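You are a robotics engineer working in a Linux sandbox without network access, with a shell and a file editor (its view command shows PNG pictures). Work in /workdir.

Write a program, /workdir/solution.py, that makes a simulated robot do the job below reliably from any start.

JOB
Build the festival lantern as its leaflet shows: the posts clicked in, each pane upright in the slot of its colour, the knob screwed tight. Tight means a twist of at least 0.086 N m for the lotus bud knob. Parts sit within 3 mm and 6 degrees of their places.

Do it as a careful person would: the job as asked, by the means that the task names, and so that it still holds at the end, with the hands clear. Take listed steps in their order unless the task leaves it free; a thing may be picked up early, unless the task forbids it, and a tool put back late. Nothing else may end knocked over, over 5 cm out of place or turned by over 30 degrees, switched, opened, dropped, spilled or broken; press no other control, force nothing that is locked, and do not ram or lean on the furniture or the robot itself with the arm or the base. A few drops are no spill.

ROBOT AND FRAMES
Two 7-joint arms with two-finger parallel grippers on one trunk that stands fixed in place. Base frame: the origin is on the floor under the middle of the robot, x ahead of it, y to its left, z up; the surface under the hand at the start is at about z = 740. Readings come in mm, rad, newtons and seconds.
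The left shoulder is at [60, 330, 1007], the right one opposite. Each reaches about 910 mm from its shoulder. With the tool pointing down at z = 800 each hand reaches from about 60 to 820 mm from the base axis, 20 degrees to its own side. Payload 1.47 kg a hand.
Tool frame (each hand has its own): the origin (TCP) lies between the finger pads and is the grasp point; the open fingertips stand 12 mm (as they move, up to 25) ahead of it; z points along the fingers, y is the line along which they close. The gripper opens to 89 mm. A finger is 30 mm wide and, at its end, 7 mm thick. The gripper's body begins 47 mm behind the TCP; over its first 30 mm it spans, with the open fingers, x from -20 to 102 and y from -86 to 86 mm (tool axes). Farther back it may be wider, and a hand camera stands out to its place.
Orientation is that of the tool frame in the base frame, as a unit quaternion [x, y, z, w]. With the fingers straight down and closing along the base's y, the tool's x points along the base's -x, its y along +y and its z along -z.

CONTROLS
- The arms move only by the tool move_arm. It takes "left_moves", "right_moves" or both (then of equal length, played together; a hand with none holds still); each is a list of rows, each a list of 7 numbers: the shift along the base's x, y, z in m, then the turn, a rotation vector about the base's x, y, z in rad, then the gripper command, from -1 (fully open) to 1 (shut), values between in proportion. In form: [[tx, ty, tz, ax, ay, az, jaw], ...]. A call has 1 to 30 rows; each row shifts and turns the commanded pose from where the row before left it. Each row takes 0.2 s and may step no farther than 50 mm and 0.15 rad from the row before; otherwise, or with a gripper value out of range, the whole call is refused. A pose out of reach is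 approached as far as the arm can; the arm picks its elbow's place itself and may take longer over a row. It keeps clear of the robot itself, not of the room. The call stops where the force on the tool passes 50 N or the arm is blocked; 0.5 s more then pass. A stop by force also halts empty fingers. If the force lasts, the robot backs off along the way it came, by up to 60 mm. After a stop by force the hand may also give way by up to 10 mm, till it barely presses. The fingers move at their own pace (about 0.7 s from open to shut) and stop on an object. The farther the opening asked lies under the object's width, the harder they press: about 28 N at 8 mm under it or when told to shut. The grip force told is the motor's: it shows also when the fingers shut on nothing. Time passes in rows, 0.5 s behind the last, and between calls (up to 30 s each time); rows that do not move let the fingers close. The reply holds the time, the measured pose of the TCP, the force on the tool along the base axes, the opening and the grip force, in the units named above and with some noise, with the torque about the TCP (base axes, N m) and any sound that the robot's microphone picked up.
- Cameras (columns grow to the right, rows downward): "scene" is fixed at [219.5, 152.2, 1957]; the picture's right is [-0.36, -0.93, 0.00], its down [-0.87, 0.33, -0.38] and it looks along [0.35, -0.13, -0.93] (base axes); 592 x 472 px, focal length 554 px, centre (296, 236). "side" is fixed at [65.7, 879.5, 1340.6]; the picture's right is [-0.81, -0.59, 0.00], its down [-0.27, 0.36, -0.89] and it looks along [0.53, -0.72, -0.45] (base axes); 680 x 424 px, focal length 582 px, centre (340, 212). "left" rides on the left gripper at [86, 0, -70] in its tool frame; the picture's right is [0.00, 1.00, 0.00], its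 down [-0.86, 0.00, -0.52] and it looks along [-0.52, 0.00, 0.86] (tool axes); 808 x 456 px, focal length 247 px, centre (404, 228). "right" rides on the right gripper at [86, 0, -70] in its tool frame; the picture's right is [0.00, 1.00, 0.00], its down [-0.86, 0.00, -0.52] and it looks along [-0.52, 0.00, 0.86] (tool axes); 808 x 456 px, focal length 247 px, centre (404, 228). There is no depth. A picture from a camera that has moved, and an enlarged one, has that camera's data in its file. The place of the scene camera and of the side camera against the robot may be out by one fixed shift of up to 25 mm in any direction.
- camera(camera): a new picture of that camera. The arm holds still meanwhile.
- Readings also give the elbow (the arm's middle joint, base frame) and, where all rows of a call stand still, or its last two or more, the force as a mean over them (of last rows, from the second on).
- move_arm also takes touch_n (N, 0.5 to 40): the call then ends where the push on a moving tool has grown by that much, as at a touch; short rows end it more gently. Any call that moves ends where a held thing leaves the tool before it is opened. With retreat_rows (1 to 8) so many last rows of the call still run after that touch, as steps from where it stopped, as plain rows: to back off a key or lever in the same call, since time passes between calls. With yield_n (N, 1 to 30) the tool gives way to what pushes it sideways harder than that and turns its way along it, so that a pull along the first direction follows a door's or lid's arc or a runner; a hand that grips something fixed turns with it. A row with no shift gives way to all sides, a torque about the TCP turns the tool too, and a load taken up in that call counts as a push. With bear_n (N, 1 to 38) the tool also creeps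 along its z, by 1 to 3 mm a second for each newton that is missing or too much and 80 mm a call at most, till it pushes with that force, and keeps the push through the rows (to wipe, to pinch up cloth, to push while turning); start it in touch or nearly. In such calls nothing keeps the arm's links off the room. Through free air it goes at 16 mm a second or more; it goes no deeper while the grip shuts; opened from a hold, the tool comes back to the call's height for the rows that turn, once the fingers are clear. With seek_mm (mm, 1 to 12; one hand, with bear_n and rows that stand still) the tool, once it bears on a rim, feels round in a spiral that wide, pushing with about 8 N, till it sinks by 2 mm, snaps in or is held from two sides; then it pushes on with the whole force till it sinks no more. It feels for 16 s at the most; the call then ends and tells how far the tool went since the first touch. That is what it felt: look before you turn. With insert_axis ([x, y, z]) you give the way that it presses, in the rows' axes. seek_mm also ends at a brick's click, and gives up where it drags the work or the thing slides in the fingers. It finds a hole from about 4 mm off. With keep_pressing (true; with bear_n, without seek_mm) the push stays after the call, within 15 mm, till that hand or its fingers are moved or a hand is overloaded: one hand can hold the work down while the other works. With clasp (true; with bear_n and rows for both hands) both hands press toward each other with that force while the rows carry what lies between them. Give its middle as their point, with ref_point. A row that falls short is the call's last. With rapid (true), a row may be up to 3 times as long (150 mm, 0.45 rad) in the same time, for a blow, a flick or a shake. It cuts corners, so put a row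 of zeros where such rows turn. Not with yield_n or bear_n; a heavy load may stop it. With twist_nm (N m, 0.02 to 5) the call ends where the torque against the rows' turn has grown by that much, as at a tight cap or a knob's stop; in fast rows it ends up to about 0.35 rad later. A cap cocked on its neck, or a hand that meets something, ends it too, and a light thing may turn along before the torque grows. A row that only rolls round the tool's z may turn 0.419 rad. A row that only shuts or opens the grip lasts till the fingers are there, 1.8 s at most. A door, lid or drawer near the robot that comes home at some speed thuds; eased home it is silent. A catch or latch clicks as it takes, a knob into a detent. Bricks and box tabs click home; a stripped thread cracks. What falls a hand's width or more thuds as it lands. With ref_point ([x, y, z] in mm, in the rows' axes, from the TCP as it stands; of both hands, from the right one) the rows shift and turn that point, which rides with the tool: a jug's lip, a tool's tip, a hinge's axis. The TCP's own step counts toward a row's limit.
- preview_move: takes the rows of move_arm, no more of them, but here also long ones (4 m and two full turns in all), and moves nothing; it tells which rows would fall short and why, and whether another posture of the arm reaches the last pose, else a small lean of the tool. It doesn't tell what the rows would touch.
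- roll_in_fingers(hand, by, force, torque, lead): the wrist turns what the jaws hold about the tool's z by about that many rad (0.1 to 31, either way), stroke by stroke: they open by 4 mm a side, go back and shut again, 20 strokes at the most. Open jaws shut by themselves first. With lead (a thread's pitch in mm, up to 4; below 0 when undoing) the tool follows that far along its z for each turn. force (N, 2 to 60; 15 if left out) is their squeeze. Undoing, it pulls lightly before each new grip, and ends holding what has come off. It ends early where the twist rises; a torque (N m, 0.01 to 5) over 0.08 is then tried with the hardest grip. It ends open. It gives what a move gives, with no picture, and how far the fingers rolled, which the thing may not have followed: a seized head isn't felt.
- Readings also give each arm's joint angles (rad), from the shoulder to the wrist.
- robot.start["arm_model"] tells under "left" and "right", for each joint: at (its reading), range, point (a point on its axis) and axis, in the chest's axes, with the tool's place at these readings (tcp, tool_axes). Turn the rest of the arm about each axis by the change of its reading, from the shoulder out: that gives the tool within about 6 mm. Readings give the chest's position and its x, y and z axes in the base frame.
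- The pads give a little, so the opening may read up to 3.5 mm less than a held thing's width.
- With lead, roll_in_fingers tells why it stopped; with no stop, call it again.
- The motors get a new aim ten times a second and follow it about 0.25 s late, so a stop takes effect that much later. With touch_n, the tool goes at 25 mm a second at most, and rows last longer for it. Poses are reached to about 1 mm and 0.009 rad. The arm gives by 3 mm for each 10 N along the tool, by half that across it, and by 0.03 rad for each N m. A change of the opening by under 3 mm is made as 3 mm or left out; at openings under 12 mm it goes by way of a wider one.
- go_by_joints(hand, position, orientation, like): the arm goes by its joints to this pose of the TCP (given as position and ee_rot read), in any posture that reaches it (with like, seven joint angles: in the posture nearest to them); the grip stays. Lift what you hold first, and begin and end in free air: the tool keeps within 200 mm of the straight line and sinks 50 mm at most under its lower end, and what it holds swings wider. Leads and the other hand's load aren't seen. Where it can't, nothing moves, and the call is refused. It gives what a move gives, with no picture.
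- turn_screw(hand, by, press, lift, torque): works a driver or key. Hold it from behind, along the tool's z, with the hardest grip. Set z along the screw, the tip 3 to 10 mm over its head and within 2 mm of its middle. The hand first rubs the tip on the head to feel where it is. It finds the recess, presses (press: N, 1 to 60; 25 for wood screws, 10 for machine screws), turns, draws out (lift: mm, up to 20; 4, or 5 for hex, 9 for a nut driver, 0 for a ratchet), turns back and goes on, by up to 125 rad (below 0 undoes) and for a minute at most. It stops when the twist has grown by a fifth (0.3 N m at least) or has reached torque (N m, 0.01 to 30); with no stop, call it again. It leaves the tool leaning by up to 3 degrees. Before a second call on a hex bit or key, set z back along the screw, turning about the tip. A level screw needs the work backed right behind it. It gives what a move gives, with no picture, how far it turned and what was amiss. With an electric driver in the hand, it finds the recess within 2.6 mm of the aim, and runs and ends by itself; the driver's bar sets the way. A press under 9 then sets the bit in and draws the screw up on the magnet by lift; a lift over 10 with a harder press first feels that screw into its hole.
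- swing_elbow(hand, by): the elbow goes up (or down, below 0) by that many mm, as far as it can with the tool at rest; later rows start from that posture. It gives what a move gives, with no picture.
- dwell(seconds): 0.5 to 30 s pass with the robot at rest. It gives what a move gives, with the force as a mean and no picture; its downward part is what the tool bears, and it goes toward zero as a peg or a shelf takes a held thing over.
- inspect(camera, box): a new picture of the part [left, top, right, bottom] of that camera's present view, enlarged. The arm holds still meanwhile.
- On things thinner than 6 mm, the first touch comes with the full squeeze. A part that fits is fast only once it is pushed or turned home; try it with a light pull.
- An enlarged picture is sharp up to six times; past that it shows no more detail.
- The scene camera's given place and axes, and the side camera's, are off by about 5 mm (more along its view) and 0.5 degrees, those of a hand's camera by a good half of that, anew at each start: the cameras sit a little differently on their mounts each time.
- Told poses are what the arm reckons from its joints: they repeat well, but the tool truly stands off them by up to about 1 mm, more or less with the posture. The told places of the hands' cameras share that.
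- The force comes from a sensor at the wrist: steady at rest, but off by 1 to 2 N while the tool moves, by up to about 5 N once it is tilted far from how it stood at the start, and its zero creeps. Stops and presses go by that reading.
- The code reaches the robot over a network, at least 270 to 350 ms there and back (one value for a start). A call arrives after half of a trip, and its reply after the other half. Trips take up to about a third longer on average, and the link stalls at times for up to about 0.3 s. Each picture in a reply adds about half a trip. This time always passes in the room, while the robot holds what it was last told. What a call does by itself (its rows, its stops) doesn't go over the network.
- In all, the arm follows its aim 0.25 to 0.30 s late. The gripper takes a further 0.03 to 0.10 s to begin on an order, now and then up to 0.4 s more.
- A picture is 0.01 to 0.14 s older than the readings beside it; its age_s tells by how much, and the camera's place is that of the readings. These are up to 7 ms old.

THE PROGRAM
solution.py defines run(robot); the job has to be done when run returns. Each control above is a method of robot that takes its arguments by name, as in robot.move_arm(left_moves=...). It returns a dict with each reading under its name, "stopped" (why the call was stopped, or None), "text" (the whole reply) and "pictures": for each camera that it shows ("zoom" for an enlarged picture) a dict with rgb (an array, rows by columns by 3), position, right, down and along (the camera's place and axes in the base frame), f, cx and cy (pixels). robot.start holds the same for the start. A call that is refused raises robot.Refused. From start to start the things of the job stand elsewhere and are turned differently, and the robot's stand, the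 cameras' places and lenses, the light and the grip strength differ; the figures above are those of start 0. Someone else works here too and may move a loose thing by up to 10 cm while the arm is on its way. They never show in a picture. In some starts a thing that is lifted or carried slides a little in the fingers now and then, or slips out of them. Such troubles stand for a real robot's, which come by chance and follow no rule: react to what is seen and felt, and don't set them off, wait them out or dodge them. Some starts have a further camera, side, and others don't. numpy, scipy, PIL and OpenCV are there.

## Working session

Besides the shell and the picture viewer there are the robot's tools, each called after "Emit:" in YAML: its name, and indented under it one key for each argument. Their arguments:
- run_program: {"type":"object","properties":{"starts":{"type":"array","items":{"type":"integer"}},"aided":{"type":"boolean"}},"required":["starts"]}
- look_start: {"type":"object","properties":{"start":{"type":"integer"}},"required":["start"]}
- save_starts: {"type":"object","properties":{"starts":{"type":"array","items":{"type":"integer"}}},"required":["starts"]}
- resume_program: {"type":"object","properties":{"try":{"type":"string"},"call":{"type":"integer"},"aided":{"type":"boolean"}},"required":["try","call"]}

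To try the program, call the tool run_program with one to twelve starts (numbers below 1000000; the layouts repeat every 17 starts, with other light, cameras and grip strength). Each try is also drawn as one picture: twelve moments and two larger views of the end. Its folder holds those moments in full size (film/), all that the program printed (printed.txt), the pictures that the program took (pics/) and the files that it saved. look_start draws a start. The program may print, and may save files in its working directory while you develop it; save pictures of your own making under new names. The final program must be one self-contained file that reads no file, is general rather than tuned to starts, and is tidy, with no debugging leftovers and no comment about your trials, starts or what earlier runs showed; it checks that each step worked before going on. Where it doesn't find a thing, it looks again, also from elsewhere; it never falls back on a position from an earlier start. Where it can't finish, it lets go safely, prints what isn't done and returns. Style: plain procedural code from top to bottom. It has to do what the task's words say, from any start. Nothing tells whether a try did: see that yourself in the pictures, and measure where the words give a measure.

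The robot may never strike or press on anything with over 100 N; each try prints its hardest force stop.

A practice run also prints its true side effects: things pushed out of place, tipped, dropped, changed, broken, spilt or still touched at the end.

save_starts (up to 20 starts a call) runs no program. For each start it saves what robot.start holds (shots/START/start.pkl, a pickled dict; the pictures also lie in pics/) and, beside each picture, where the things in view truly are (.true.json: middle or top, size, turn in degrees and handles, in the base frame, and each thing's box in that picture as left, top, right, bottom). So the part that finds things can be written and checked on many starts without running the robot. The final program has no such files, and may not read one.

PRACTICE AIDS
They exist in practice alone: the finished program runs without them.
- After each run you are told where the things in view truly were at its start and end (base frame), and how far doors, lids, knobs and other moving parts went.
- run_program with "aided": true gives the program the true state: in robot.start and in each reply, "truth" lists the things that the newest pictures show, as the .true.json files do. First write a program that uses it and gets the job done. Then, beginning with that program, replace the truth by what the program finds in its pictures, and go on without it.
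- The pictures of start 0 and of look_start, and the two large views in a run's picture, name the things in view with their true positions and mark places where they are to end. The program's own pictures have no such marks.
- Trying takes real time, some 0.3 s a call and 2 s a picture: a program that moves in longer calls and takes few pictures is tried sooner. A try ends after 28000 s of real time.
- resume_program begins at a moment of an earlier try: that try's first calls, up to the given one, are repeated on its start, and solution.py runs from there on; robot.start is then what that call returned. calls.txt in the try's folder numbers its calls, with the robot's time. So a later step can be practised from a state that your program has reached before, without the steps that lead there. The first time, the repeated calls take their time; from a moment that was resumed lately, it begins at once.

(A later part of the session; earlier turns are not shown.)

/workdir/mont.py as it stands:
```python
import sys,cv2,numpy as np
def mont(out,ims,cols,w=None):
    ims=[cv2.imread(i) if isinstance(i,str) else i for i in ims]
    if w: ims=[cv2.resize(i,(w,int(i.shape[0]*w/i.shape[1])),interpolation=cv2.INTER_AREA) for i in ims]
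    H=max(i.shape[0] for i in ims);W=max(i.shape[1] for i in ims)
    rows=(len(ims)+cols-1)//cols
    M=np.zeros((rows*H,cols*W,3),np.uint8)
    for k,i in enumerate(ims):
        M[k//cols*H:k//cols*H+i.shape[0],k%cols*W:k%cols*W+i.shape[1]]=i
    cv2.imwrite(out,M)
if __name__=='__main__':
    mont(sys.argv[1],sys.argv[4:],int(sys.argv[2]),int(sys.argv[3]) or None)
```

View /workdir/v/end052.png

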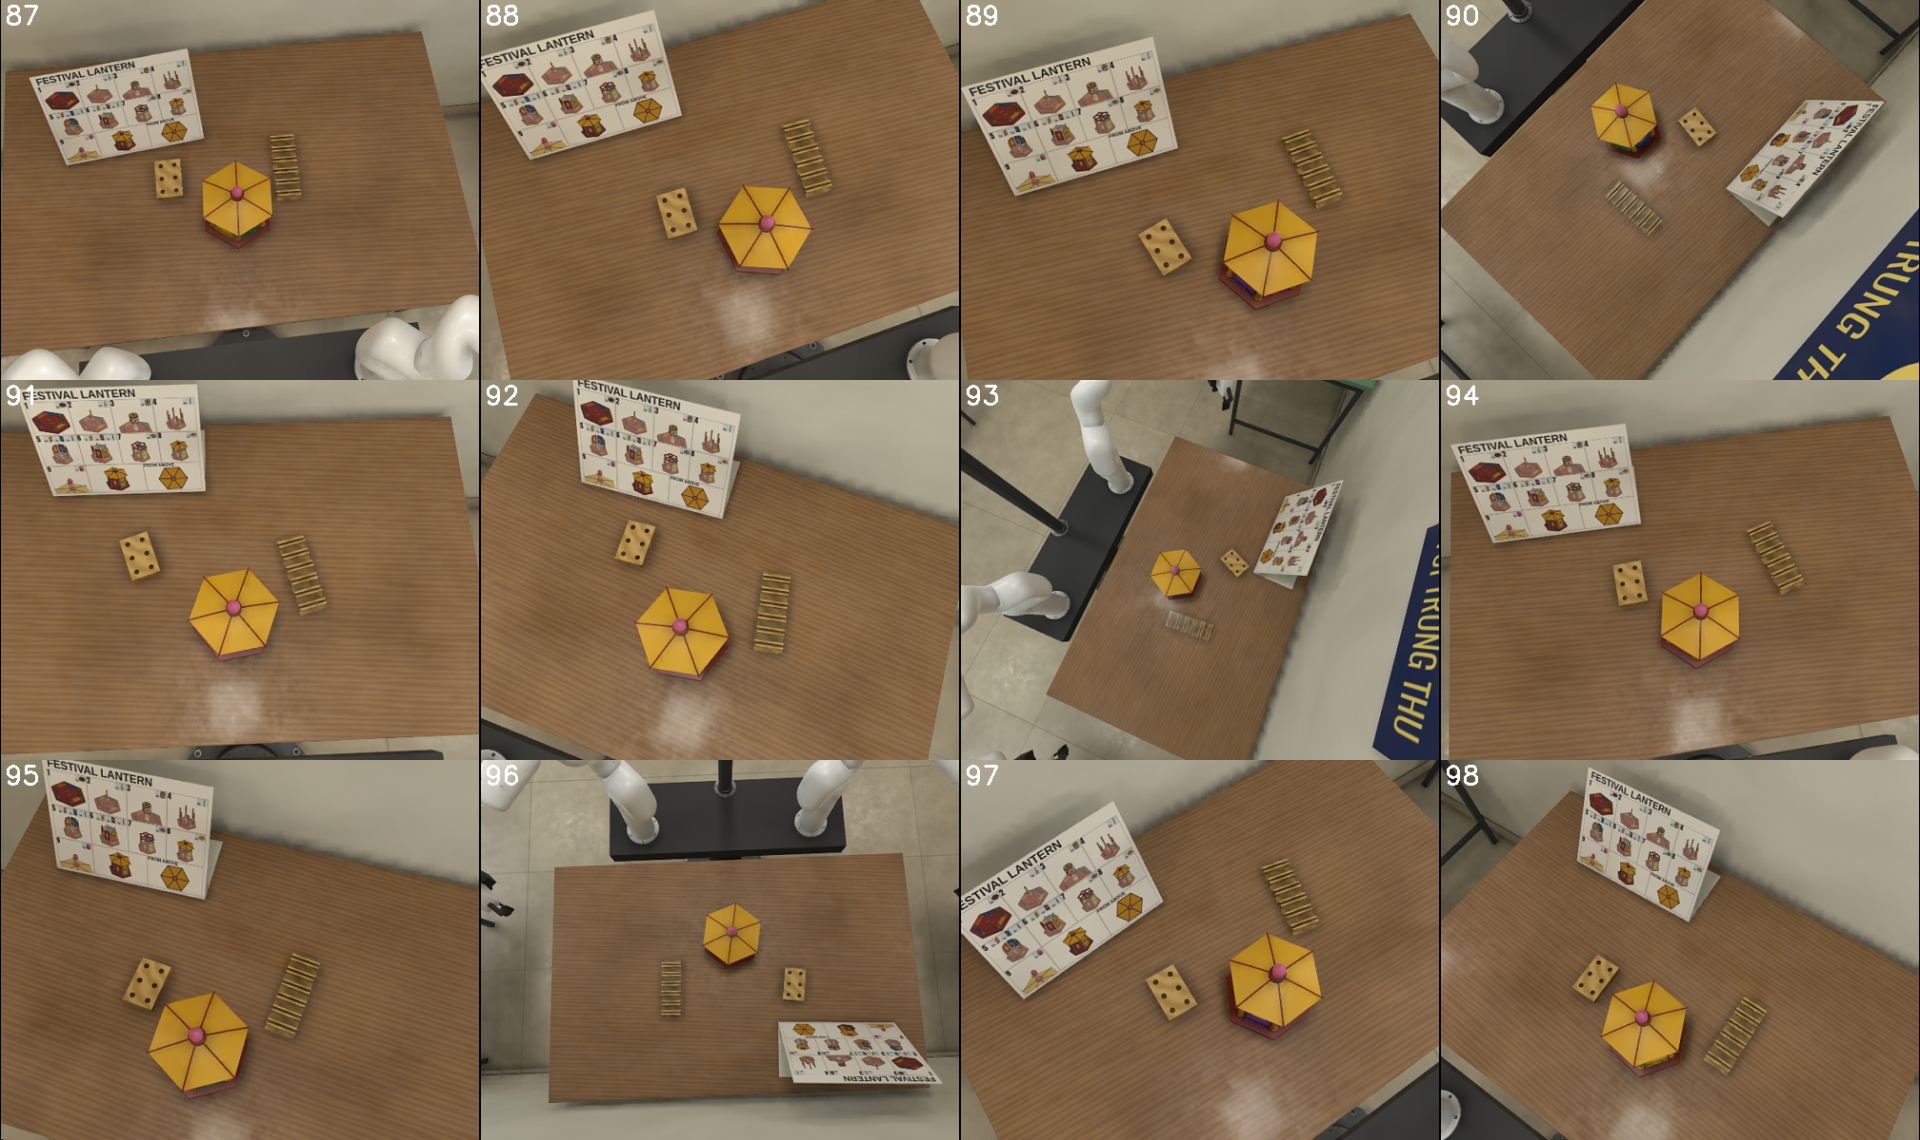

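```bash
cd /workdir && cat src/90_job.py
```

```text
# ---------------------------------------------------------------- the job

def put_back(thing, stations):
    """Frees the hand of a thing that could not be put where it should go."""
    hand = thing["host"]
    for station in stations + way_stations(thing)[:3]:
        if thing["host"] == hand and thing["grip"]["places"] and put(thing, station, 0.0):
            release(thing, station, hand)
    if thing["host"] == hand:
        lay_down(thing)


def make_room(thing):
    """Moves a neighbour of a part that no grip can get at to another place in their holder."""
    def apart(pose):
        return norm(pose[0] - thing["pose"][0])

    for other in sorted(riders(thing["host"]), key=lambda other: -lean_of(other)):
        places = [station for station in way_stations(other) if apart(seat_pose(station)) > 60]
        if other is not thing and apart(other["pose"]) < 60 and plan_move(other, places):
            return bring(other, places)
    return False


def carry_on(thing, goals):
    """Carries a thing one hop nearer to the goals. Gives the station where a hand now holds it."""
    hop = plan_move(thing, goals)
    if hop is None:
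        if thing["host"] in ("rack", "block"):
            make_room(thing)
        elif thing["host"] is None and not fetch(thing):
            shove(thing)
        return None
    station, hand, grip, angle, end_angle = hop
    start = thing["station"] if thing["host"] else table_station(at_rest(thing, thing["pose"]))
    back = [] if thing["host"] or is_askew(thing) else [start]
    thing["stations"] = [start, station or goals[0]]
    if take(thing, hand, grip, angle) and (station or pass_over(thing, goals[0])) \
            and put(thing, station or goals[0], end_angle):
        return station or goals[0]
    thing["failures"].append((hand, grip["cost"]))
    if thing["host"] in HANDS:
        put_back(thing, back)
    return None


def is_ready(station):
    """Whether what a station is on sits where it should. If that has come off, it is put back."""
    root = station["host"] and root_of(THINGS[station["host"]])
    return not root or root["name"] in HOLDERS or bring(root, [root["station"]])


def bring(thing, goals, fasten=None):
    """Brings a thing to one of the goals, by way of other places if it takes another grip.
    fasten is what remains to be done there before the hand lets go."""
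    for _ in range(10):
        refresh()
        if not (find_missing() and is_ready(goals[0])):
            return False
        if not fasten and any(sits_at(thing, goal) for goal in goals):
            return True
        if fasten and is_at(thing, goals[0]):
            station = goals[0] if take_hold(thing, goals[0]) else None
        else:
            station = carry_on(thing, goals)
        if station:
            hand, arrived = thing["host"], any(station is goal for goal in goals)
            fast = arrived and fasten is not None and fasten(thing, station)
            if release(thing, station, hand) and arrived and not fasten or fast:
                return True
    return False


def slide_base():
    """Draws the base along the table to where both hands reach all round it."""
    base = THINGS["base"]
    for _ in range(4):
        refresh()
        start = base["pose"][0]
        if max(norm((start - shoulder(hand))[:2]) for hand in HANDS) < 590:
            return True
        others = cKDTree(skin_of(known_things(family(base)))[:, :2])
        spots = SITE + grid(span(100, 10), span(60, 10), [0])
        way = start + np.linspace(0.2, 1, 9)[:, None, None] * (spots - start)
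        room = others.query(way[..., :2])[0] - 108
        far = np.max([norm((spots - shoulder(hand))[:, :2]) for hand in HANDS], axis=0)
        merit = (0.3 * room[-1].clip(max=50) - far.clip(min=560) - 0.1 * norm(spots - start)
                 - 1000 * (room.min(0) < min(6, others.query(start[:2])[0] - 109)))
        spot = spots[merit.argmax()]
        if norm(spot - start) < 12:
            return True
        hand, grip, angle = plan_slide(base, spot)
        if hand is None:
            return False
        if grasp(base, hand, grip, angle):
            aim = STATE["aim"][hand]
            shift = (spot - base["pose"][0]) * (1, 1, 0) + 0.5 * UP
            play(hand, straight(aim, shifted(aim, shift), 10))
            let_go(hand, grip["opening"])
            set_pose(base, at_rest(base, base["pose"]))
            look_at(base, hand)
    return False


def upright_spots(thing):
    return [station for station in way_stations(thing) if is_upright(station["seat"])]


def stand_knob():
    """Stands the knob up while there is room round it, if a grip can get at it yet."""
    knob = THINGS["knob"]
    if not is_upright(knob["pose"]) and plan_move(knob, upright_spots(knob)):
        bring(knob, upright_spots(knob))


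def mount(stations):
    """Brings the named parts to their stations, unless they are there."""
    return all(is_at(THINGS[name], station) or bring(THINGS[name], [station])
               for name, station in stations.items())


def set_pane(pane, slot):
    """Brings a pane to its slot, and straightens it as long as it tips there."""
    for _ in range(5):
        if not bring(pane, [slot]):
            return False
        if lean_of(pane) < 3 * DEG:
            break
        straighten(pane)
    return True


def panes_stand():
    return max(map(lean_of, of_kind("pane"))) < 2.5 * DEG


def set_panes_upright(slots):
    """Straightens the panes till all stand plumb: one that leans would tip at the next jolt."""
    for plumb in np.linspace(1.1, 1.8, 15) * DEG:
        refresh()
        if not look_over_panes():
            continue
        pane = max(of_kind("pane"), key=lean_of)
        if lean_of(pane) < plumb:
            return True
        straighten(pane)
        if not set_pane(pane, slots[pane["colour"]]):
            return False
    return look_over_panes() and panes_stand()


def open_lantern():
    """Takes knob, roof and frame off, as far as they are on, and stands them on the table."""
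    knob = THINGS["knob"]
    for _ in range(3):
        hand = knob["host"] == "roof" and take_hold(knob, knob["station"])
        if not hand:
            continue
        off = unscrew(knob, knob["station"])
        ease_wrist(hand)
        if off:
            put_back(knob, upright_spots(knob))
        else:
            release(knob, knob["station"], hand)
    return knob["host"] != "roof" and all(
        cover["host"] is None and not is_askew(cover) or bring(cover, upright_spots(cover))
        for cover in (THINGS["roof"], THINGS["frame"]))


def put_on(cover, station):
    """Puts frame, roof or knob on and looks the lantern over. A roof that has spun meanwhile is
    turned back."""
    roof, knob = THINGS["roof"], THINGS["knob"]
    for tries_left in (3, 2, 1, 0):
        if not bring(cover, [station], screw if cover is knob else None):
            return False
        look_over_lantern()
        spun = roof["host"] and abs(twist_of(roof)) > (4.5 if cover is knob else 2.5) * DEG
        if not (spun and tries_left and panes_stand()):
            break
        if cover is roof or loosen(knob):
            square(roof)
    return True


def close_lantern(slots):
    """Puts frame, roof and knob on. If a pane tips meanwhile, they come off again and it is set
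    upright. Gives the step that is left undone."""
    covers = {"frame": make_station("base", (142 * UP, LEVEL), 12, 24, 95),
              "roof": make_station("frame", (10 * UP, LEVEL), 32, 60, 110, 2.5, foot=22),
              "knob": make_station("roof", (44 * UP, LEVEL), 10, 25, 25, 7.7, steepest=0)}
    for tries_left in (3, 2, 1, 0):
        if not (open_lantern() and set_panes_upright(slots)):
            break
        for name, station in covers.items():
            if not put_on(THINGS[name], station):
                return f"the {name}"
            if (tries_left or name == "knob") and not panes_stand():
                break
        else:
            return None if abs(twist_of(THINGS["roof"])) < 6 * DEG else "setting the roof square"
    return "setting the panes upright"


def build():
    """The leaflet's steps in their order. Gives the first that is left undone."""
    if not survey():
        return "finding the parts"
    stand_knob()
    light = {"lamp": make_station("base", (PLATE * UP, LEVEL), 7.6, 26, 28),
             "drum": make_station("lamp", (38 * UP, LEVEL), 18, 72, 32, 2.5, foot=38)}
    if not mount(light):
        return "the lamp and its shadow drum"
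    slide_base()
    stand_knob()
    sockets = [make_station("base", socket, 13.6, 145, 20, 6.0, steepest=0) for socket in SOCKETS]
    sockets.sort(key=lambda socket: -norm(seat_pose(socket)[0] - shoulder("left")))
    for socket in sockets:
        post = min(of_kind("post"), key=lambda post: (post["host"] == "base",
                                                      norm(post["pose"][0] - shoulder("left"))))
        if not (bring(post, [socket], press) and mount(light)):
            return "the posts"
    slots = {colour: make_station("base", STATE["slots"][colour], 13.0, 148, 40, 6.0)
             for colour in PANE_ORDER}
    for colour, slot in slots.items():
        pane = next(pane for pane in of_kind("pane") if pane["colour"] == colour)
        if not (set_pane(pane, slot) and mount(light)):
            return f"the {colour} pane"
    return close_lantern(slots)


def run(robot):
    take_stock(robot)
    for hand in HANDS:
        go_by_joints(hand, parking_pose(hand))
    try:
        undone = build()
    except (robot.Refused, ValueError, IndexError, cv2.error) as error:
        undone = f"the step at hand ({error})"
    for hand in HANDS:
        for thing in riders(hand):
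            lay_down(thing)
    for hand in HANDS:
        park(hand)
    print("The lantern is built." if undone is None else f"Not done: {undone}, and what follows.")
```

```bash
cd /workdir && grep -n "roll_in_fingers" runs/052_start*/calls.txt | cut -c1-120; echo; awk '$2>1600 && $2<2650' runs/052_start90/calls.txt | awk '{printf "%s:%s:%s ", $1,int($2),substr($4,1,4)} END{print ""}' | fold -w 200
```

```text
runs/052_start87/calls.txt:798:798 1458.7 s roll_in_fingers
runs/052_start87/calls.txt:803:803 1524.5 s roll_in_fingers
runs/052_start87/calls.txt:808:808 1587.7 s roll_in_fingers
runs/052_start87/calls.txt:814:814 1625.7 s roll_in_fingers
runs/052_start88/calls.txt:747:747 1411.2 s roll_in_fingers
runs/052_start88/calls.txt:753:753 1479.2 s roll_in_fingers
runs/052_start88/calls.txt:759:759 1544.4 s roll_in_fingers
runs/052_start88/calls.txt:765:765 1583.6 s roll_in_fingers
runs/052_start89/calls.txt:1005:1005 1795.9 s roll_in_fingers
runs/052_start89/calls.txt:1012:1012 1864.3 s roll_in_fingers
runs/052_start89/calls.txt:1018:1018 1928.4 s roll_in_fingers
runs/052_start89/calls.txt:1023:1023 1964.6 s roll_in_fingers
runs/052_start90/calls.txt:877:877 1587.0 s roll_in_fingers
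runs/052_start90/calls.txt:881:881 1651.1 s roll_in_fingers
runs/052_start90/calls.txt:886:886 1714.6 s roll_in_fingers
runs/052_start90/calls.txt:892:892 1752.9 s roll_in_fingers
runs/052_start90/calls.txt:929:929 1921.7 s roll_in_fingers
runs/052_start90/calls.txt:935:935 1985.7 s roll_in_fingers
runs/052_start90/calls.txt:940:940 2021.0 s roll_in_fingers
runs/052_start90/calls.txt:1267:1267 2765.5 s roll_in_fingers
runs/052_start90/calls.txt:1274:1274 2833.7 s roll_in_fingers
runs/052_start90/calls.txt:1279:1279 2897.1 s roll_in_fingers
runs/052_start90/calls.txt:1285:1285 2925.8 s roll_in_fingers
runs/052_start91/calls.txt:841:841 1602.6 s roll_in_fingers
runs/052_start91/calls.txt:846:846 1668.2 s roll_in_fingers
runs/052_start91/calls.txt:851:851 1732.0 s roll_in_fingers
runs/052_start91/calls.txt:858:858 1770.0 s roll_in_fingers
runs/052_start92/calls.txt:920:920 1779.9 s roll_in_fingers
runs/052_start92/calls.txt:925:925 1847.4 s roll_in_fingers
runs/052_start92/calls.txt:930:930 1914.2 s roll_in_fingers
runs/052_start92/calls.txt:935:935 1951.0 s roll_in_fingers
runs/052_start93/calls.txt:864:864 1556.6 s roll_in_fingers
runs/052_start93/calls.txt:870:870 1625.2 s roll_in_fingers
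runs/052_start93/calls.txt:875:875 1689.3 s roll_in_fingers
runs/052_start93/calls.txt:881:881 1727.3 s roll_in_fingers
runs/052_start94/calls.txt:846:846 1522.7 s roll_in_fingers
runs/052_start94/calls.txt:851:851 1588.6 s roll_in_fingers
runs/052_start94/calls.txt:858:858 1654.6 s roll_in_fingers
runs/052_start94/calls.txt:863:863 1690.7 s roll_in_fingers
runs/052_start95/calls.txt:1055:1055 1963.6 s roll_in_fingers
runs/052_start95/calls.txt:1062:1062 2032.0 s roll_in_fingers
runs/052_start95/calls.txt:1068:1068 2096.8 s roll_in_fingers
runs/052_start95/calls.txt:1073:1073 2125.1 s roll_in_fingers
runs/052_start96/calls.txt:973:973 1776.2 s roll_in_fingers
runs/052_start96/calls.txt:978:978 1842.4 s roll_in_fingers
runs/052_start96/calls.txt:985:985 1910.7 s roll_in_fingers
runs/052_start96/calls.txt:991:991 1939.8 s roll_in_fingers
runs/052_start97/calls.txt:844:844 1520.9 s roll_in_fingers
runs/052_start97/calls.txt:849:849 1588.5 s roll_in_fingers
runs/052_start97/calls.txt:854:854 1652.6 s roll_in_fingers
runs/052_start97/calls.txt:860:860 1689.6 s roll_in_fingers
runs/052_start98/calls.txt:801:801 1498.6 s roll_in_fingers
runs/052_start98/calls.txt:806:806 1564.8 s roll_in_fingers
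runs/052_start98/calls.txt:811:811 1629.2 s roll_in_fingers
runs/052_start98/calls.txt:816:816 1667.2 s roll_in_fingers

881:1651:roll 882:1652:move 883:1652:insp 884:1652:insp 885:1654:move 886:1714:roll 887:1716:move 888:1716:insp 889:1717:insp 890:1718:move 891:1719:move 892:1752:roll 893:1754:move 894:1754:insp 895:
1755:insp 896:1759:move 897:1760:move 898:1761:move 899:1762:insp 900:1762:insp 901:1768:move 902:1769:move 903:1774:move 904:1775:insp 905:1779:move 906:1779:insp 907:1785:move 908:1785:insp 909:1790
:move 910:1790:insp 911:1795:move 912:1797:go_b 913:1801:move 914:1802:move 915:1803:insp 916:1809:move 917:1810:move 918:1810:insp 919:1817:move 920:1820:move 921:1821:move 922:1850:move 923:1851:mov
e 924:1851:insp 925:1853:move 926:1856:move 927:1857:move 928:1859:move 929:1921:roll 930:1922:move 931:1923:insp 932:1923:insp 933:1925:move 934:1926:move 935:1985:roll 936:1987:move 937:1987:insp 93
8:1988:insp 939:1989:move 940:2021:roll 941:2021:came 942:2024:move 943:2027:move 944:2033:move 945:2038:move 946:2039:move 947:2040:move 948:2041:insp 949:2041:came 950:2042:insp 951:2047:move 952:20
48:insp 953:2049:move 954:2052:move 955:2054:move 956:2057:move 957:2064:move 958:2069:move 959:2070:move 960:2072:move 961:2072:insp 962:2073:came 963:2074:insp 964:2078:move 965:2080:go_b 966:2086:m
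ove 967:2086:insp 968:2088:move 969:2089:move 970:2092:move 971:2093:move 972:2094:move 973:2095:move 974:2097:move 975:2099:move 976:2104:move 977:2109:move 978:2110:move 979:2112:move 980:2112:insp 
981:2113:came 982:2114:insp 983:2118:move 984:2118:insp 985:2120:insp 986:2121:insp 987:2123:came 988:2124:insp 989:2129:move 990:2130:insp 991:2131:move 992:2134:move 993:2135:move 994:2136:move 995:
2137:move 996:2139:move 997:2140:move 998:2146:move 999:2151:move 1000:2151:came 1001:2152:insp 1002:2152:insp 1003:2155:move 1004:2155:came 1005:2156:insp 1006:2157:move 1007:2158:move 1008:2159:move
 1009:2160:move 1010:2161:move 1011:2162:move 1012:2163:move 1013:2164:move 1014:2165:move 1015:2167:move 1016:2168:move 1017:2170:move 1018:2171:move 1019:2172:move 1020:2173:insp 1021:2173:insp 1022
:2177:move 1023:2183:move 1024:2183:insp 1025:2187:move 1026:2188:insp 1027:2194:move 1028:2194:insp 1029:2199:move 1030:2199:insp 1031:2204:move 1032:2205:move 1033:2210:move 1034:2210:insp 1035:2216
:move 1036:2216:insp 1037:2223:move 1038:2226:move 1039:2249:came 1040:2250:insp 1041:2254:move 1042:2254:insp 1043:2255:move 1044:2259:move 1045:2260:move 1046:2261:move 1047:2268:move 1048:2269:move
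 1049:2273:move 1050:2273:came 1051:2273:insp 1052:2274:insp 1053:2277:move 1054:2278:came 1055:2278:insp 1056:2280:move 1057:2281:move 1058:2282:move 1059:2283:move 1060:2284:move 1061:2285:move 1062
:2286:move 1063:2287:move 1064:2289:move 1065:2290:move 1066:2291:move 1067:2295:move 1068:2297:move 1069:2298:move 1070:2298:insp 1071:2299:insp 1072:2305:move 1073:2306:move 1074:2309:move 1075:2310
:move 1076:2311:insp 1077:2315:move 1078:2316:move 1079:2316:insp 1080:2322:move 1081:2322:insp 1082:2327:move 1083:2328:move 1084:2328:insp 1085:2333:move 1086:2334:move 1087:2339:move 1088:2339:insp
 1089:2345:move 1090:2346:insp 1091:2353:move 1092:2355:move 1093:2377:came 1094:2378:insp 1095:2383:move 1096:2385:move 1097:2385:insp 1098:2386:move 1099:2390:move 1100:2391:move 1101:2392:move 1102
:2393:move 1103:2394:move 1104:2398:move 1105:2404:move 1106:2405:move 1107:2410:move 1108:2411:move 1109:2412:move 1110:2412:insp 1111:2413:came 1112:2414:insp 1113:2419:move 1114:2426:move 1115:2427
:move 1116:2427:insp 1117:2429:move 1118:2432:move 1119:2434:move 1120:2436:move 1121:2442:move 1122:2443:move 1123:2448:move 1124:2450:move 1125:2452:move 1126:2452:insp 1127:2453:came 1128:2454:insp
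 1129:2459:move 1130:2459:insp 1131:2461:insp 1132:2462:insp 1133:2463:came 1134:2464:insp 1135:2470:move 1136:2474:move 1137:2474:insp 1138:2475:move 1139:2479:move 1140:2480:move 1141:2482:move 1142
:2489:move 1143:2492:move 1144:2492:came 1145:2493:insp 1146:2493:insp 1147:2496:move 1148:2496:came 1149:2497:insp 1150:2498:move 1151:2499:move 1152:2501:move 1153:2502:move 1154:2503:move 1155:2504
:move 1156:2505:move 1157:2506:move 1158:2508:move 1159:2509:move 1160:2511:move 1161:2511:insp 1162:2511:insp 1163:2519:move 1164:2522:move 1165:2522:insp 1166:2526:move 1167:2526:insp 1168:2532:move
 1169:2533:insp 1170:2537:move 1171:2538:move 1172:2539:insp 1173:2544:move 1174:2545:move 1175:2547:go_b 1176:2551:move 1177:2551:insp 1178:2557:move 1179:2558:insp 1180:2565:move 1181:2567:move 1182
:2569:go_b 1183:2591:came 1184:2592:insp 1185:2596:move 1186:2596:insp 1187:2598:move 1188:2601:move 1189:2602:move 1190:2603:move 1191:2604:move 1192:2606:move 1193:2607:move 1194:2613:move 1195:2617
:move 1196:2618:came 1197:2618:insp 1198:2619:insp 1199:2622:move 1200:2622:came 1201:2623:insp 1202:2624:move 1203:2625:move 1204:2626:move 1205:2627:move 1206:2628:move 1207:2629:move 1208:2630:move
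 1209:2631:move 1210:2632:move 1211:2633:move 1212:2638:move 1213:2639:move 1214:2640:move 1215:2640:insp 1216:2641:insp 1217:2645:move 
```

```bash
cd /workdir && P=runs/052_start90/pics; ls $P | grep -E '^(89[0-9]|9[01][0-9])_.*png'; python3 mont.py v/s90.png 3 600 $P/904_zoom.png $P/906_zoom.png $P/908_zoom.png $P/910_zoom.png $P/915_zoom.png $P/918_zoom.png; grep -n "def screw" -A62 src/80_handle.py
```

```text
891_zoom.png
899_right.png
900_zoom.png
901_zoom.png
903_right.png
904_zoom.png
459:def screw(knob, station):
460-    """Turns the held knob down its thread till it is tight on the roof. After a short first
461-    stroke the hand lets go and sets itself true to the knob."""
462-    hand, home = knob["host"], False
463-    by, height = 0.8, tool_pose(hand)[0][2] - knob["pose"][0][2]
464-    for _ in range(9):
465-        tight = turn_knob(knob, hand, by, along=by > 0) and by > 0
466-        set_opening(hand, knob["grip"]["opening"])
467-        there = check_seat(knob, station)
468-        home = there and tight and height_over(knob, station) < 2
469-        if home or not there:
470-            break
471-        by = -min(by / 2, 7) if tight else 20
472-        centre_on(knob, hand, height)
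473-    ease_wrist(hand)
474-    return home
475-
476-
477-def loosen(knob):
478-    """Turns the tight knob back till it no longer clamps the roof. False if it is not grasped."""
479-    hand = take_hold(knob, knob["station"])
480-    if hand:
481-        turn_knob(knob, hand, -4, along=False)
482-        set_opening(hand, knob["grip"]["opening"])
483-        ease_wrist(hand)
484-        release(knob, knob["station"], hand)
485-    return hand is not None
486-
487-
488-def roof_stays(hand):
489-    """Whether a hand that has pulled at the knob sees the roof still in its seat."""
490-    roof, view, fits = THINGS["roof"], photo(hand), []
491-    seat, axes = seat_pose(roof["station"])[0], roof["pose"][1]
492-    for height in (0, 3, 6):
493-        set_pose(roof, (seat + height * UP, axes))
494-        search(roof, [view], 5, 30 * DEG)
495-        fit([view], [afloat(roof, 3.0)])
496-        fits.append((evidence([roof], [view])[0], height_over(roof, roof["station"])))
497-    set_pose(roof, (seat, axes))
498-    return max(fits)[1] < 2.5
499-
500-
501-def unscrew(knob, station):
502-    """Turns the held knob up its thread and lifts it off. False if the hand is left without it.
503-    A pull may lift roof and frame too, so the hand pulls only on the last turn."""
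504-    hand, grip = knob["host"], knob["grip"]
505-    squeeze, height = STATE["opening"][hand], tool_pose(hand)[0][2] - knob["pose"][0][2]
506-    for _ in range(12):
507-        if knob["turned"] > 6:
508-            turn_knob(knob, hand, -min(knob["turned"] - 4, 20), along=False)
509-        else:
510-            turn_knob(knob, hand, -10, along=True)
511-        if is_gripped(hand, grip):
512-            knob.update(host=hand, lost=False)
513-            STATE["opening"][hand] = squeeze
514-            over = shifted(tool_pose(hand), station["rise"] * UP)
515-            if roof_stays(hand) and go(hand, over, touch_n=6):
516-                return knob["host"] == hand
517-            lower(knob, station)
518-        set_opening(hand, grip["opening"])
519-        if not check_seat(knob, station):
520-            return False
521-        centre_on(knob, hand, height)[ WARN:0@0.016] global loadsave.cpp:275 findDecoder imread_('runs/052_start90/pics/906_zoom.png'): can't open/read file: check file path/integrity
[ WARN:0@0.016] global loadsave.cpp:275 findDecoder imread_('runs/052_start90/pics/908_zoom.png'): can't open/read file: check file path/integrity
[ WARN:0@0.016] global loadsave.cpp:275 findDecoder imread_('runs/052_start90/pics/910_zoom.png'): can't open/read file: check file path/integrity
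[ WARN:0@0.016] global loadsave.cpp:275 findDecoder imread_('runs/052_start90/pics/915_zoom.png'): can't open/read file: check file path/integrity
[ WARN:0@0.016] global loadsave.cpp:275 findDecoder imread_('runs/052_start90/pics/918_zoom.png'): can't open/read file: check file path/integrity
Traceback (most recent call last):
  File "/workdir/mont.py", line 12, in <module>
    mont(sys.argv[1],sys.argv[4:],int(sys.argv[2]),int(sys.argv[3]) or None)
    ~~~~^^^^^^^^^^^^^^^^^^^^^^^^^^^^^^^^^^^^^^^^^^^^^^^^^^^^^^^^^^^^^^^^^^^^
  File "/workdir/mont.py", line 4, in mont
    if w: ims=[cv2.resize(i,(w,int(i.shape[0]*w/i.shape[1])),interpolation=cv2.INTER_AREA) for i in ims]
                                   ^^^^^^^
AttributeError: 'NoneType' object has no attribute 'shape'
```

View /workdir/v/s90.png

```text
The path /workdir/v/s90.png does not exist. Please provide a valid path.
```

```bash
cd /workdir && P=runs/052_start90/pics; ls $P | grep png | sort -n | awk -F_ '$1>=880 && $1<=945' | tr '\n' ' '; echo; ls $P | grep png | sort -n | tail -n 14 | tr '\n' ' '; grep -n "def turn_knob" -A40 src/80_handle.py; grep -n "def look_over_lantern" -A45 src/*.py;  grep -n "def look_over_panes" -A45 src/*.py
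```

```text
880_zoom.png 883_zoom.png 885_zoom.png 888_scene.png 889_zoom.png 891_zoom.png 899_right.png 900_zoom.png 901_zoom.png 903_right.png 904_zoom.png 923_right.png 924_zoom.png 925_zoom.png 928_zoom.png 929_zoom.png 933_zoom.png 934_zoom.png 938_zoom.png 939_zoom.png 945_zoom.png 
1329_zoom.png 1330_zoom.png 1335_zoom.png 1336_zoom.png 1341_zoom.png 1342_zoom.png 1346_zoom.png 1347_zoom.png 1351_zoom.png 1354_zoom.png 1358_zoom.png 1361_zoom.png 1365_zoom.png 1367_zoom.png 435:def turn_knob(knob, hand, by, along):
436-    """Rolls the knob on its thread by so many rad, or till it resists; then True. A hand that is
437-    to go along the thread with it also pulls when it undoes."""
438-    lead = {"lead": math.copysign(1, by)} if along else {}
439-    note(STATE["robot"].roll_in_fingers(hand=hand, by=by, force=15, torque=TWIST if by > 0 else 1,
440-                                        **lead))
441-    STATE["aim"][hand] = tool_pose(hand)
442-    knob["turned"] = max(knob["turned"] + STATE["fingers rolled"], 0.0)
443-    return "torque asked" in str(STATE["stopped"])
444-
445-
446-def centre_on(knob, hand, height):
447-    """Sets the open hand true to the knob, so high over its foot."""
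448-    axes = tool_pose(hand)[1]
449-    go_exactly(hand, (knob["pose"][0] + height * UP, align(axes[:, 2], -UP) @ axes), touch_n=5)
450-
451-
452-def ease_wrist(hand):
453-    """Rolls the tool back from the end of the wrist's range, where turning the knob leaves it."""
454-    (position, axes), wrist = STATE["aim"][hand], STATE[hand + "_joint angles"][6]
455-    rolls = np.linspace(0, SIDE[hand] * (wrist - np.clip(wrist, -1.5, 1.5)), 14)
456-    play(hand, [(position, axes @ spin(roll)) for roll in rolls])
457-
458-
459-def screw(knob, station):
460-    """Turns the held knob down its thread till it is tight on the roof. After a short first
461-    stroke the hand lets go and sets itself true to the knob."""
462-    hand, home = knob["host"], False
463-    by, height = 0.8, tool_pose(hand)[0][2] - knob["pose"][0][2]
464-    for _ in range(9):
465-        tight = turn_knob(knob, hand, by, along=by > 0) and by > 0
466-        set_opening(hand, knob["grip"]["opening"])
467-        there = check_seat(knob, station)
468-        home = there and tight and height_over(knob, station) < 2
469-        if home or not there:
470-            break
471-        by = -min(by / 2, 7) if tight else 20
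472-        centre_on(knob, hand, height)
473-    ease_wrist(hand)
474-    return home
475-
src/57_fallen.py:352:def look_over_lantern():
src/57_fallen.py-353-    """Measures from round the covered lantern how its panes lean and how its roof is turned.
src/57_fallen.py-354-    Frame and roof have play, so the base is measured without them."""
src/57_fallen.py-355-    base, frame, roof = THINGS["base"], THINGS["frame"], THINGS["roof"]
src/57_fallen.py-356-    views = look_round(base["pose"][0], (260, 340), (900, 970), (0.7, 1.1))
src/57_fallen.py-357-    set_pose(base, at_rest(base, base["pose"]))
src/57_fallen.py-358-    for post in of_kind("post"):
src/57_fallen.py-359-        set_pose(post, seat_pose(post["station"]))
src/57_fallen.py-360-    on_base, frame["host"] = compose(invert(base["pose"]), frame["pose"]), None
src/57_fallen.py-361-    search(base, views, 8, 0.3)
src/57_fallen.py-362-    fit(views, [resting(base, 1.5)])
src/57_fallen.py-363-    set_pose(base, at_rest(base, base["pose"]))
src/57_fallen.py-364-    set_pose(frame, compose(base["pose"], on_base))
src/57_fallen.py-365-    if roof["host"] == "frame":
src/57_fallen.py-366-        find_twist(roof, views)
src/57_fallen.py-367-        fit(views, [resting(roof, 2.0)])
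src/57_fallen.py-368-    line_up(views, base)
src/57_fallen.py-369-    for pane in of_kind("pane"):
src/57_fallen.py-370-        find_tip(pane, views)
src/57_fallen.py-371-    frame["host"] = "base"
src/57_fallen.py-372-
src/57_fallen.py-373-
src/55_survey.py:259:def look_over_panes():
src/55_survey.py-260-    """Measures from right above the open lantern how its panes lean. False if it can't."""
src/55_survey.py-261-    base = THINGS["base"]
src/55_survey.py-262-    hand = min(HANDS, key=lambda hand: norm(tool_pose(hand)[0] - base["pose"][0]))
src/55_survey.py-263-    axes = tool_axes(heading(base["pose"][0] - shoulder(hand)), 0.54)
src/55_survey.py-264-    STATE["opening"][hand] = OPEN
src/55_survey.py-265-    if not (park(other_hand(hand))
src/55_survey.py-266-            and travel(hand, (base["pose"][0] + 340 * UP - axes @ vec(86, 0, -70), axes))):
src/55_survey.py-267-        return False
src/55_survey.py-268-    mean_leans(of_kind("pane"), lambda: [photo(hand, room_round(family(base), 10))])
src/55_survey.py-269-    return True
src/55_survey.py-270-
src/55_survey.py-271-
src/55_survey.py-272-def lean_of(thing):
src/55_survey.py-273-    return math.acos(min(thing["pose"][1][2, 2], 1))
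src/55_survey.py-274-
src/55_survey.py-275-
src/55_survey.py-276-def survey():
src/55_survey.py-277-    """Learns at the base how the cameras sit, then finds everything, the large things first."""
src/55_survey.py-278-    for _ in range(3):
src/55_survey.py-279-        list_things()
src/55_survey.py-280-        if not (find_lost([THINGS["leaflet"], THINGS["base"]]) and calibrate()):
src/55_survey.py-281-            continue
src/55_survey.py-282-        find(THINGS["leaflet"], photo("scene"))
src/55_survey.py-283-        if all(find_rack() if thing["kind"] == "rack" else find_lost([thing])
src/55_survey.py-284-               for thing in loose_things()):
src/55_survey.py-285-            read_slots()
src/55_survey.py-286-            return True
src/55_survey.py-287-    return False
src/55_survey.py-288-
src/55_survey.py-289-
```

```bash
cd /workdir && P=runs/052_start90/pics; F=$(ls $P | grep png | sort -n | awk -F_ '$1>=938 && $1<=975' | sed "s#^#$P/#"); echo $F; python3 mont.py v/s90.png 4 470 $F
```

```text
runs/052_start90/pics/938_zoom.png runs/052_start90/pics/939_zoom.png runs/052_start90/pics/945_zoom.png runs/052_start90/pics/946_zoom.png runs/052_start90/pics/950_zoom.png runs/052_start90/pics/951_zoom.png runs/052_start90/pics/955_zoom.png runs/052_start90/pics/957_zoom.png runs/052_start90/pics/959_zoom.png runs/052_start90/pics/961_zoom.png runs/052_start90/pics/966_zoom.png runs/052_start90/pics/969_zoom.png
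```

View /workdir/v/s90.png

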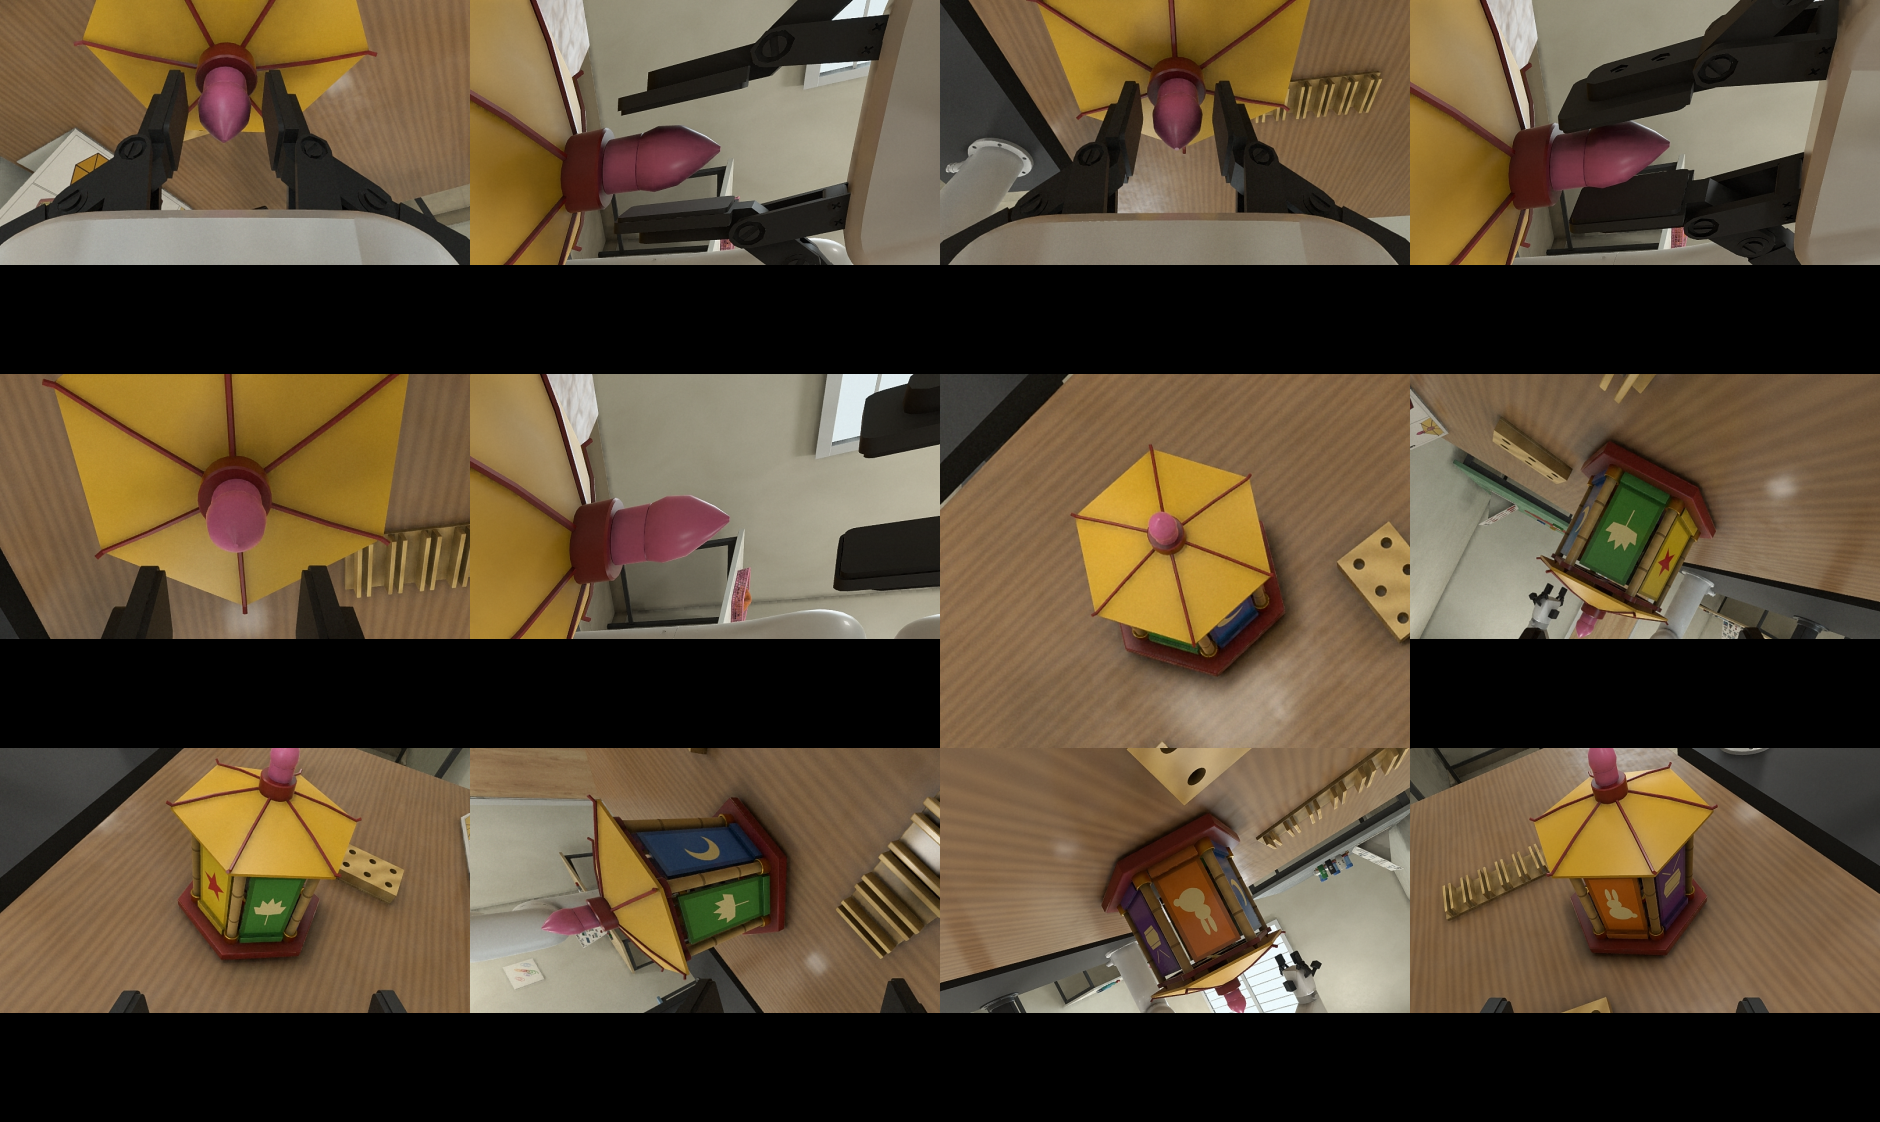

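```bash
cd /workdir && python3 - <<'E'
import cv2,glob,os,numpy as np
from mont import mont
P='runs/052_start90/pics'
fs=sorted(glob.glob(P+'/*.png'),key=lambda f:int(os.path.basename(f).split('_')[0]))
ims=[]
for f in fs:
    n=int(os.path.basename(f).split('_')[0])
    if 992<=n<=1245:
        im=cv2.imread(f); h,w=im.shape[:2]; s=min(230/w,150/h)
        im=cv2.resize(im,(int(w*s),int(h*s)),interpolation=cv2.INTER_AREA)
        cv2.putText(im,str(n),(3,14),0,0.5,(255,255,255),2)
        ims.append(im)
print(len(ims))
mont('v/s90b.png',ims,9)
E
```

```text
79
```

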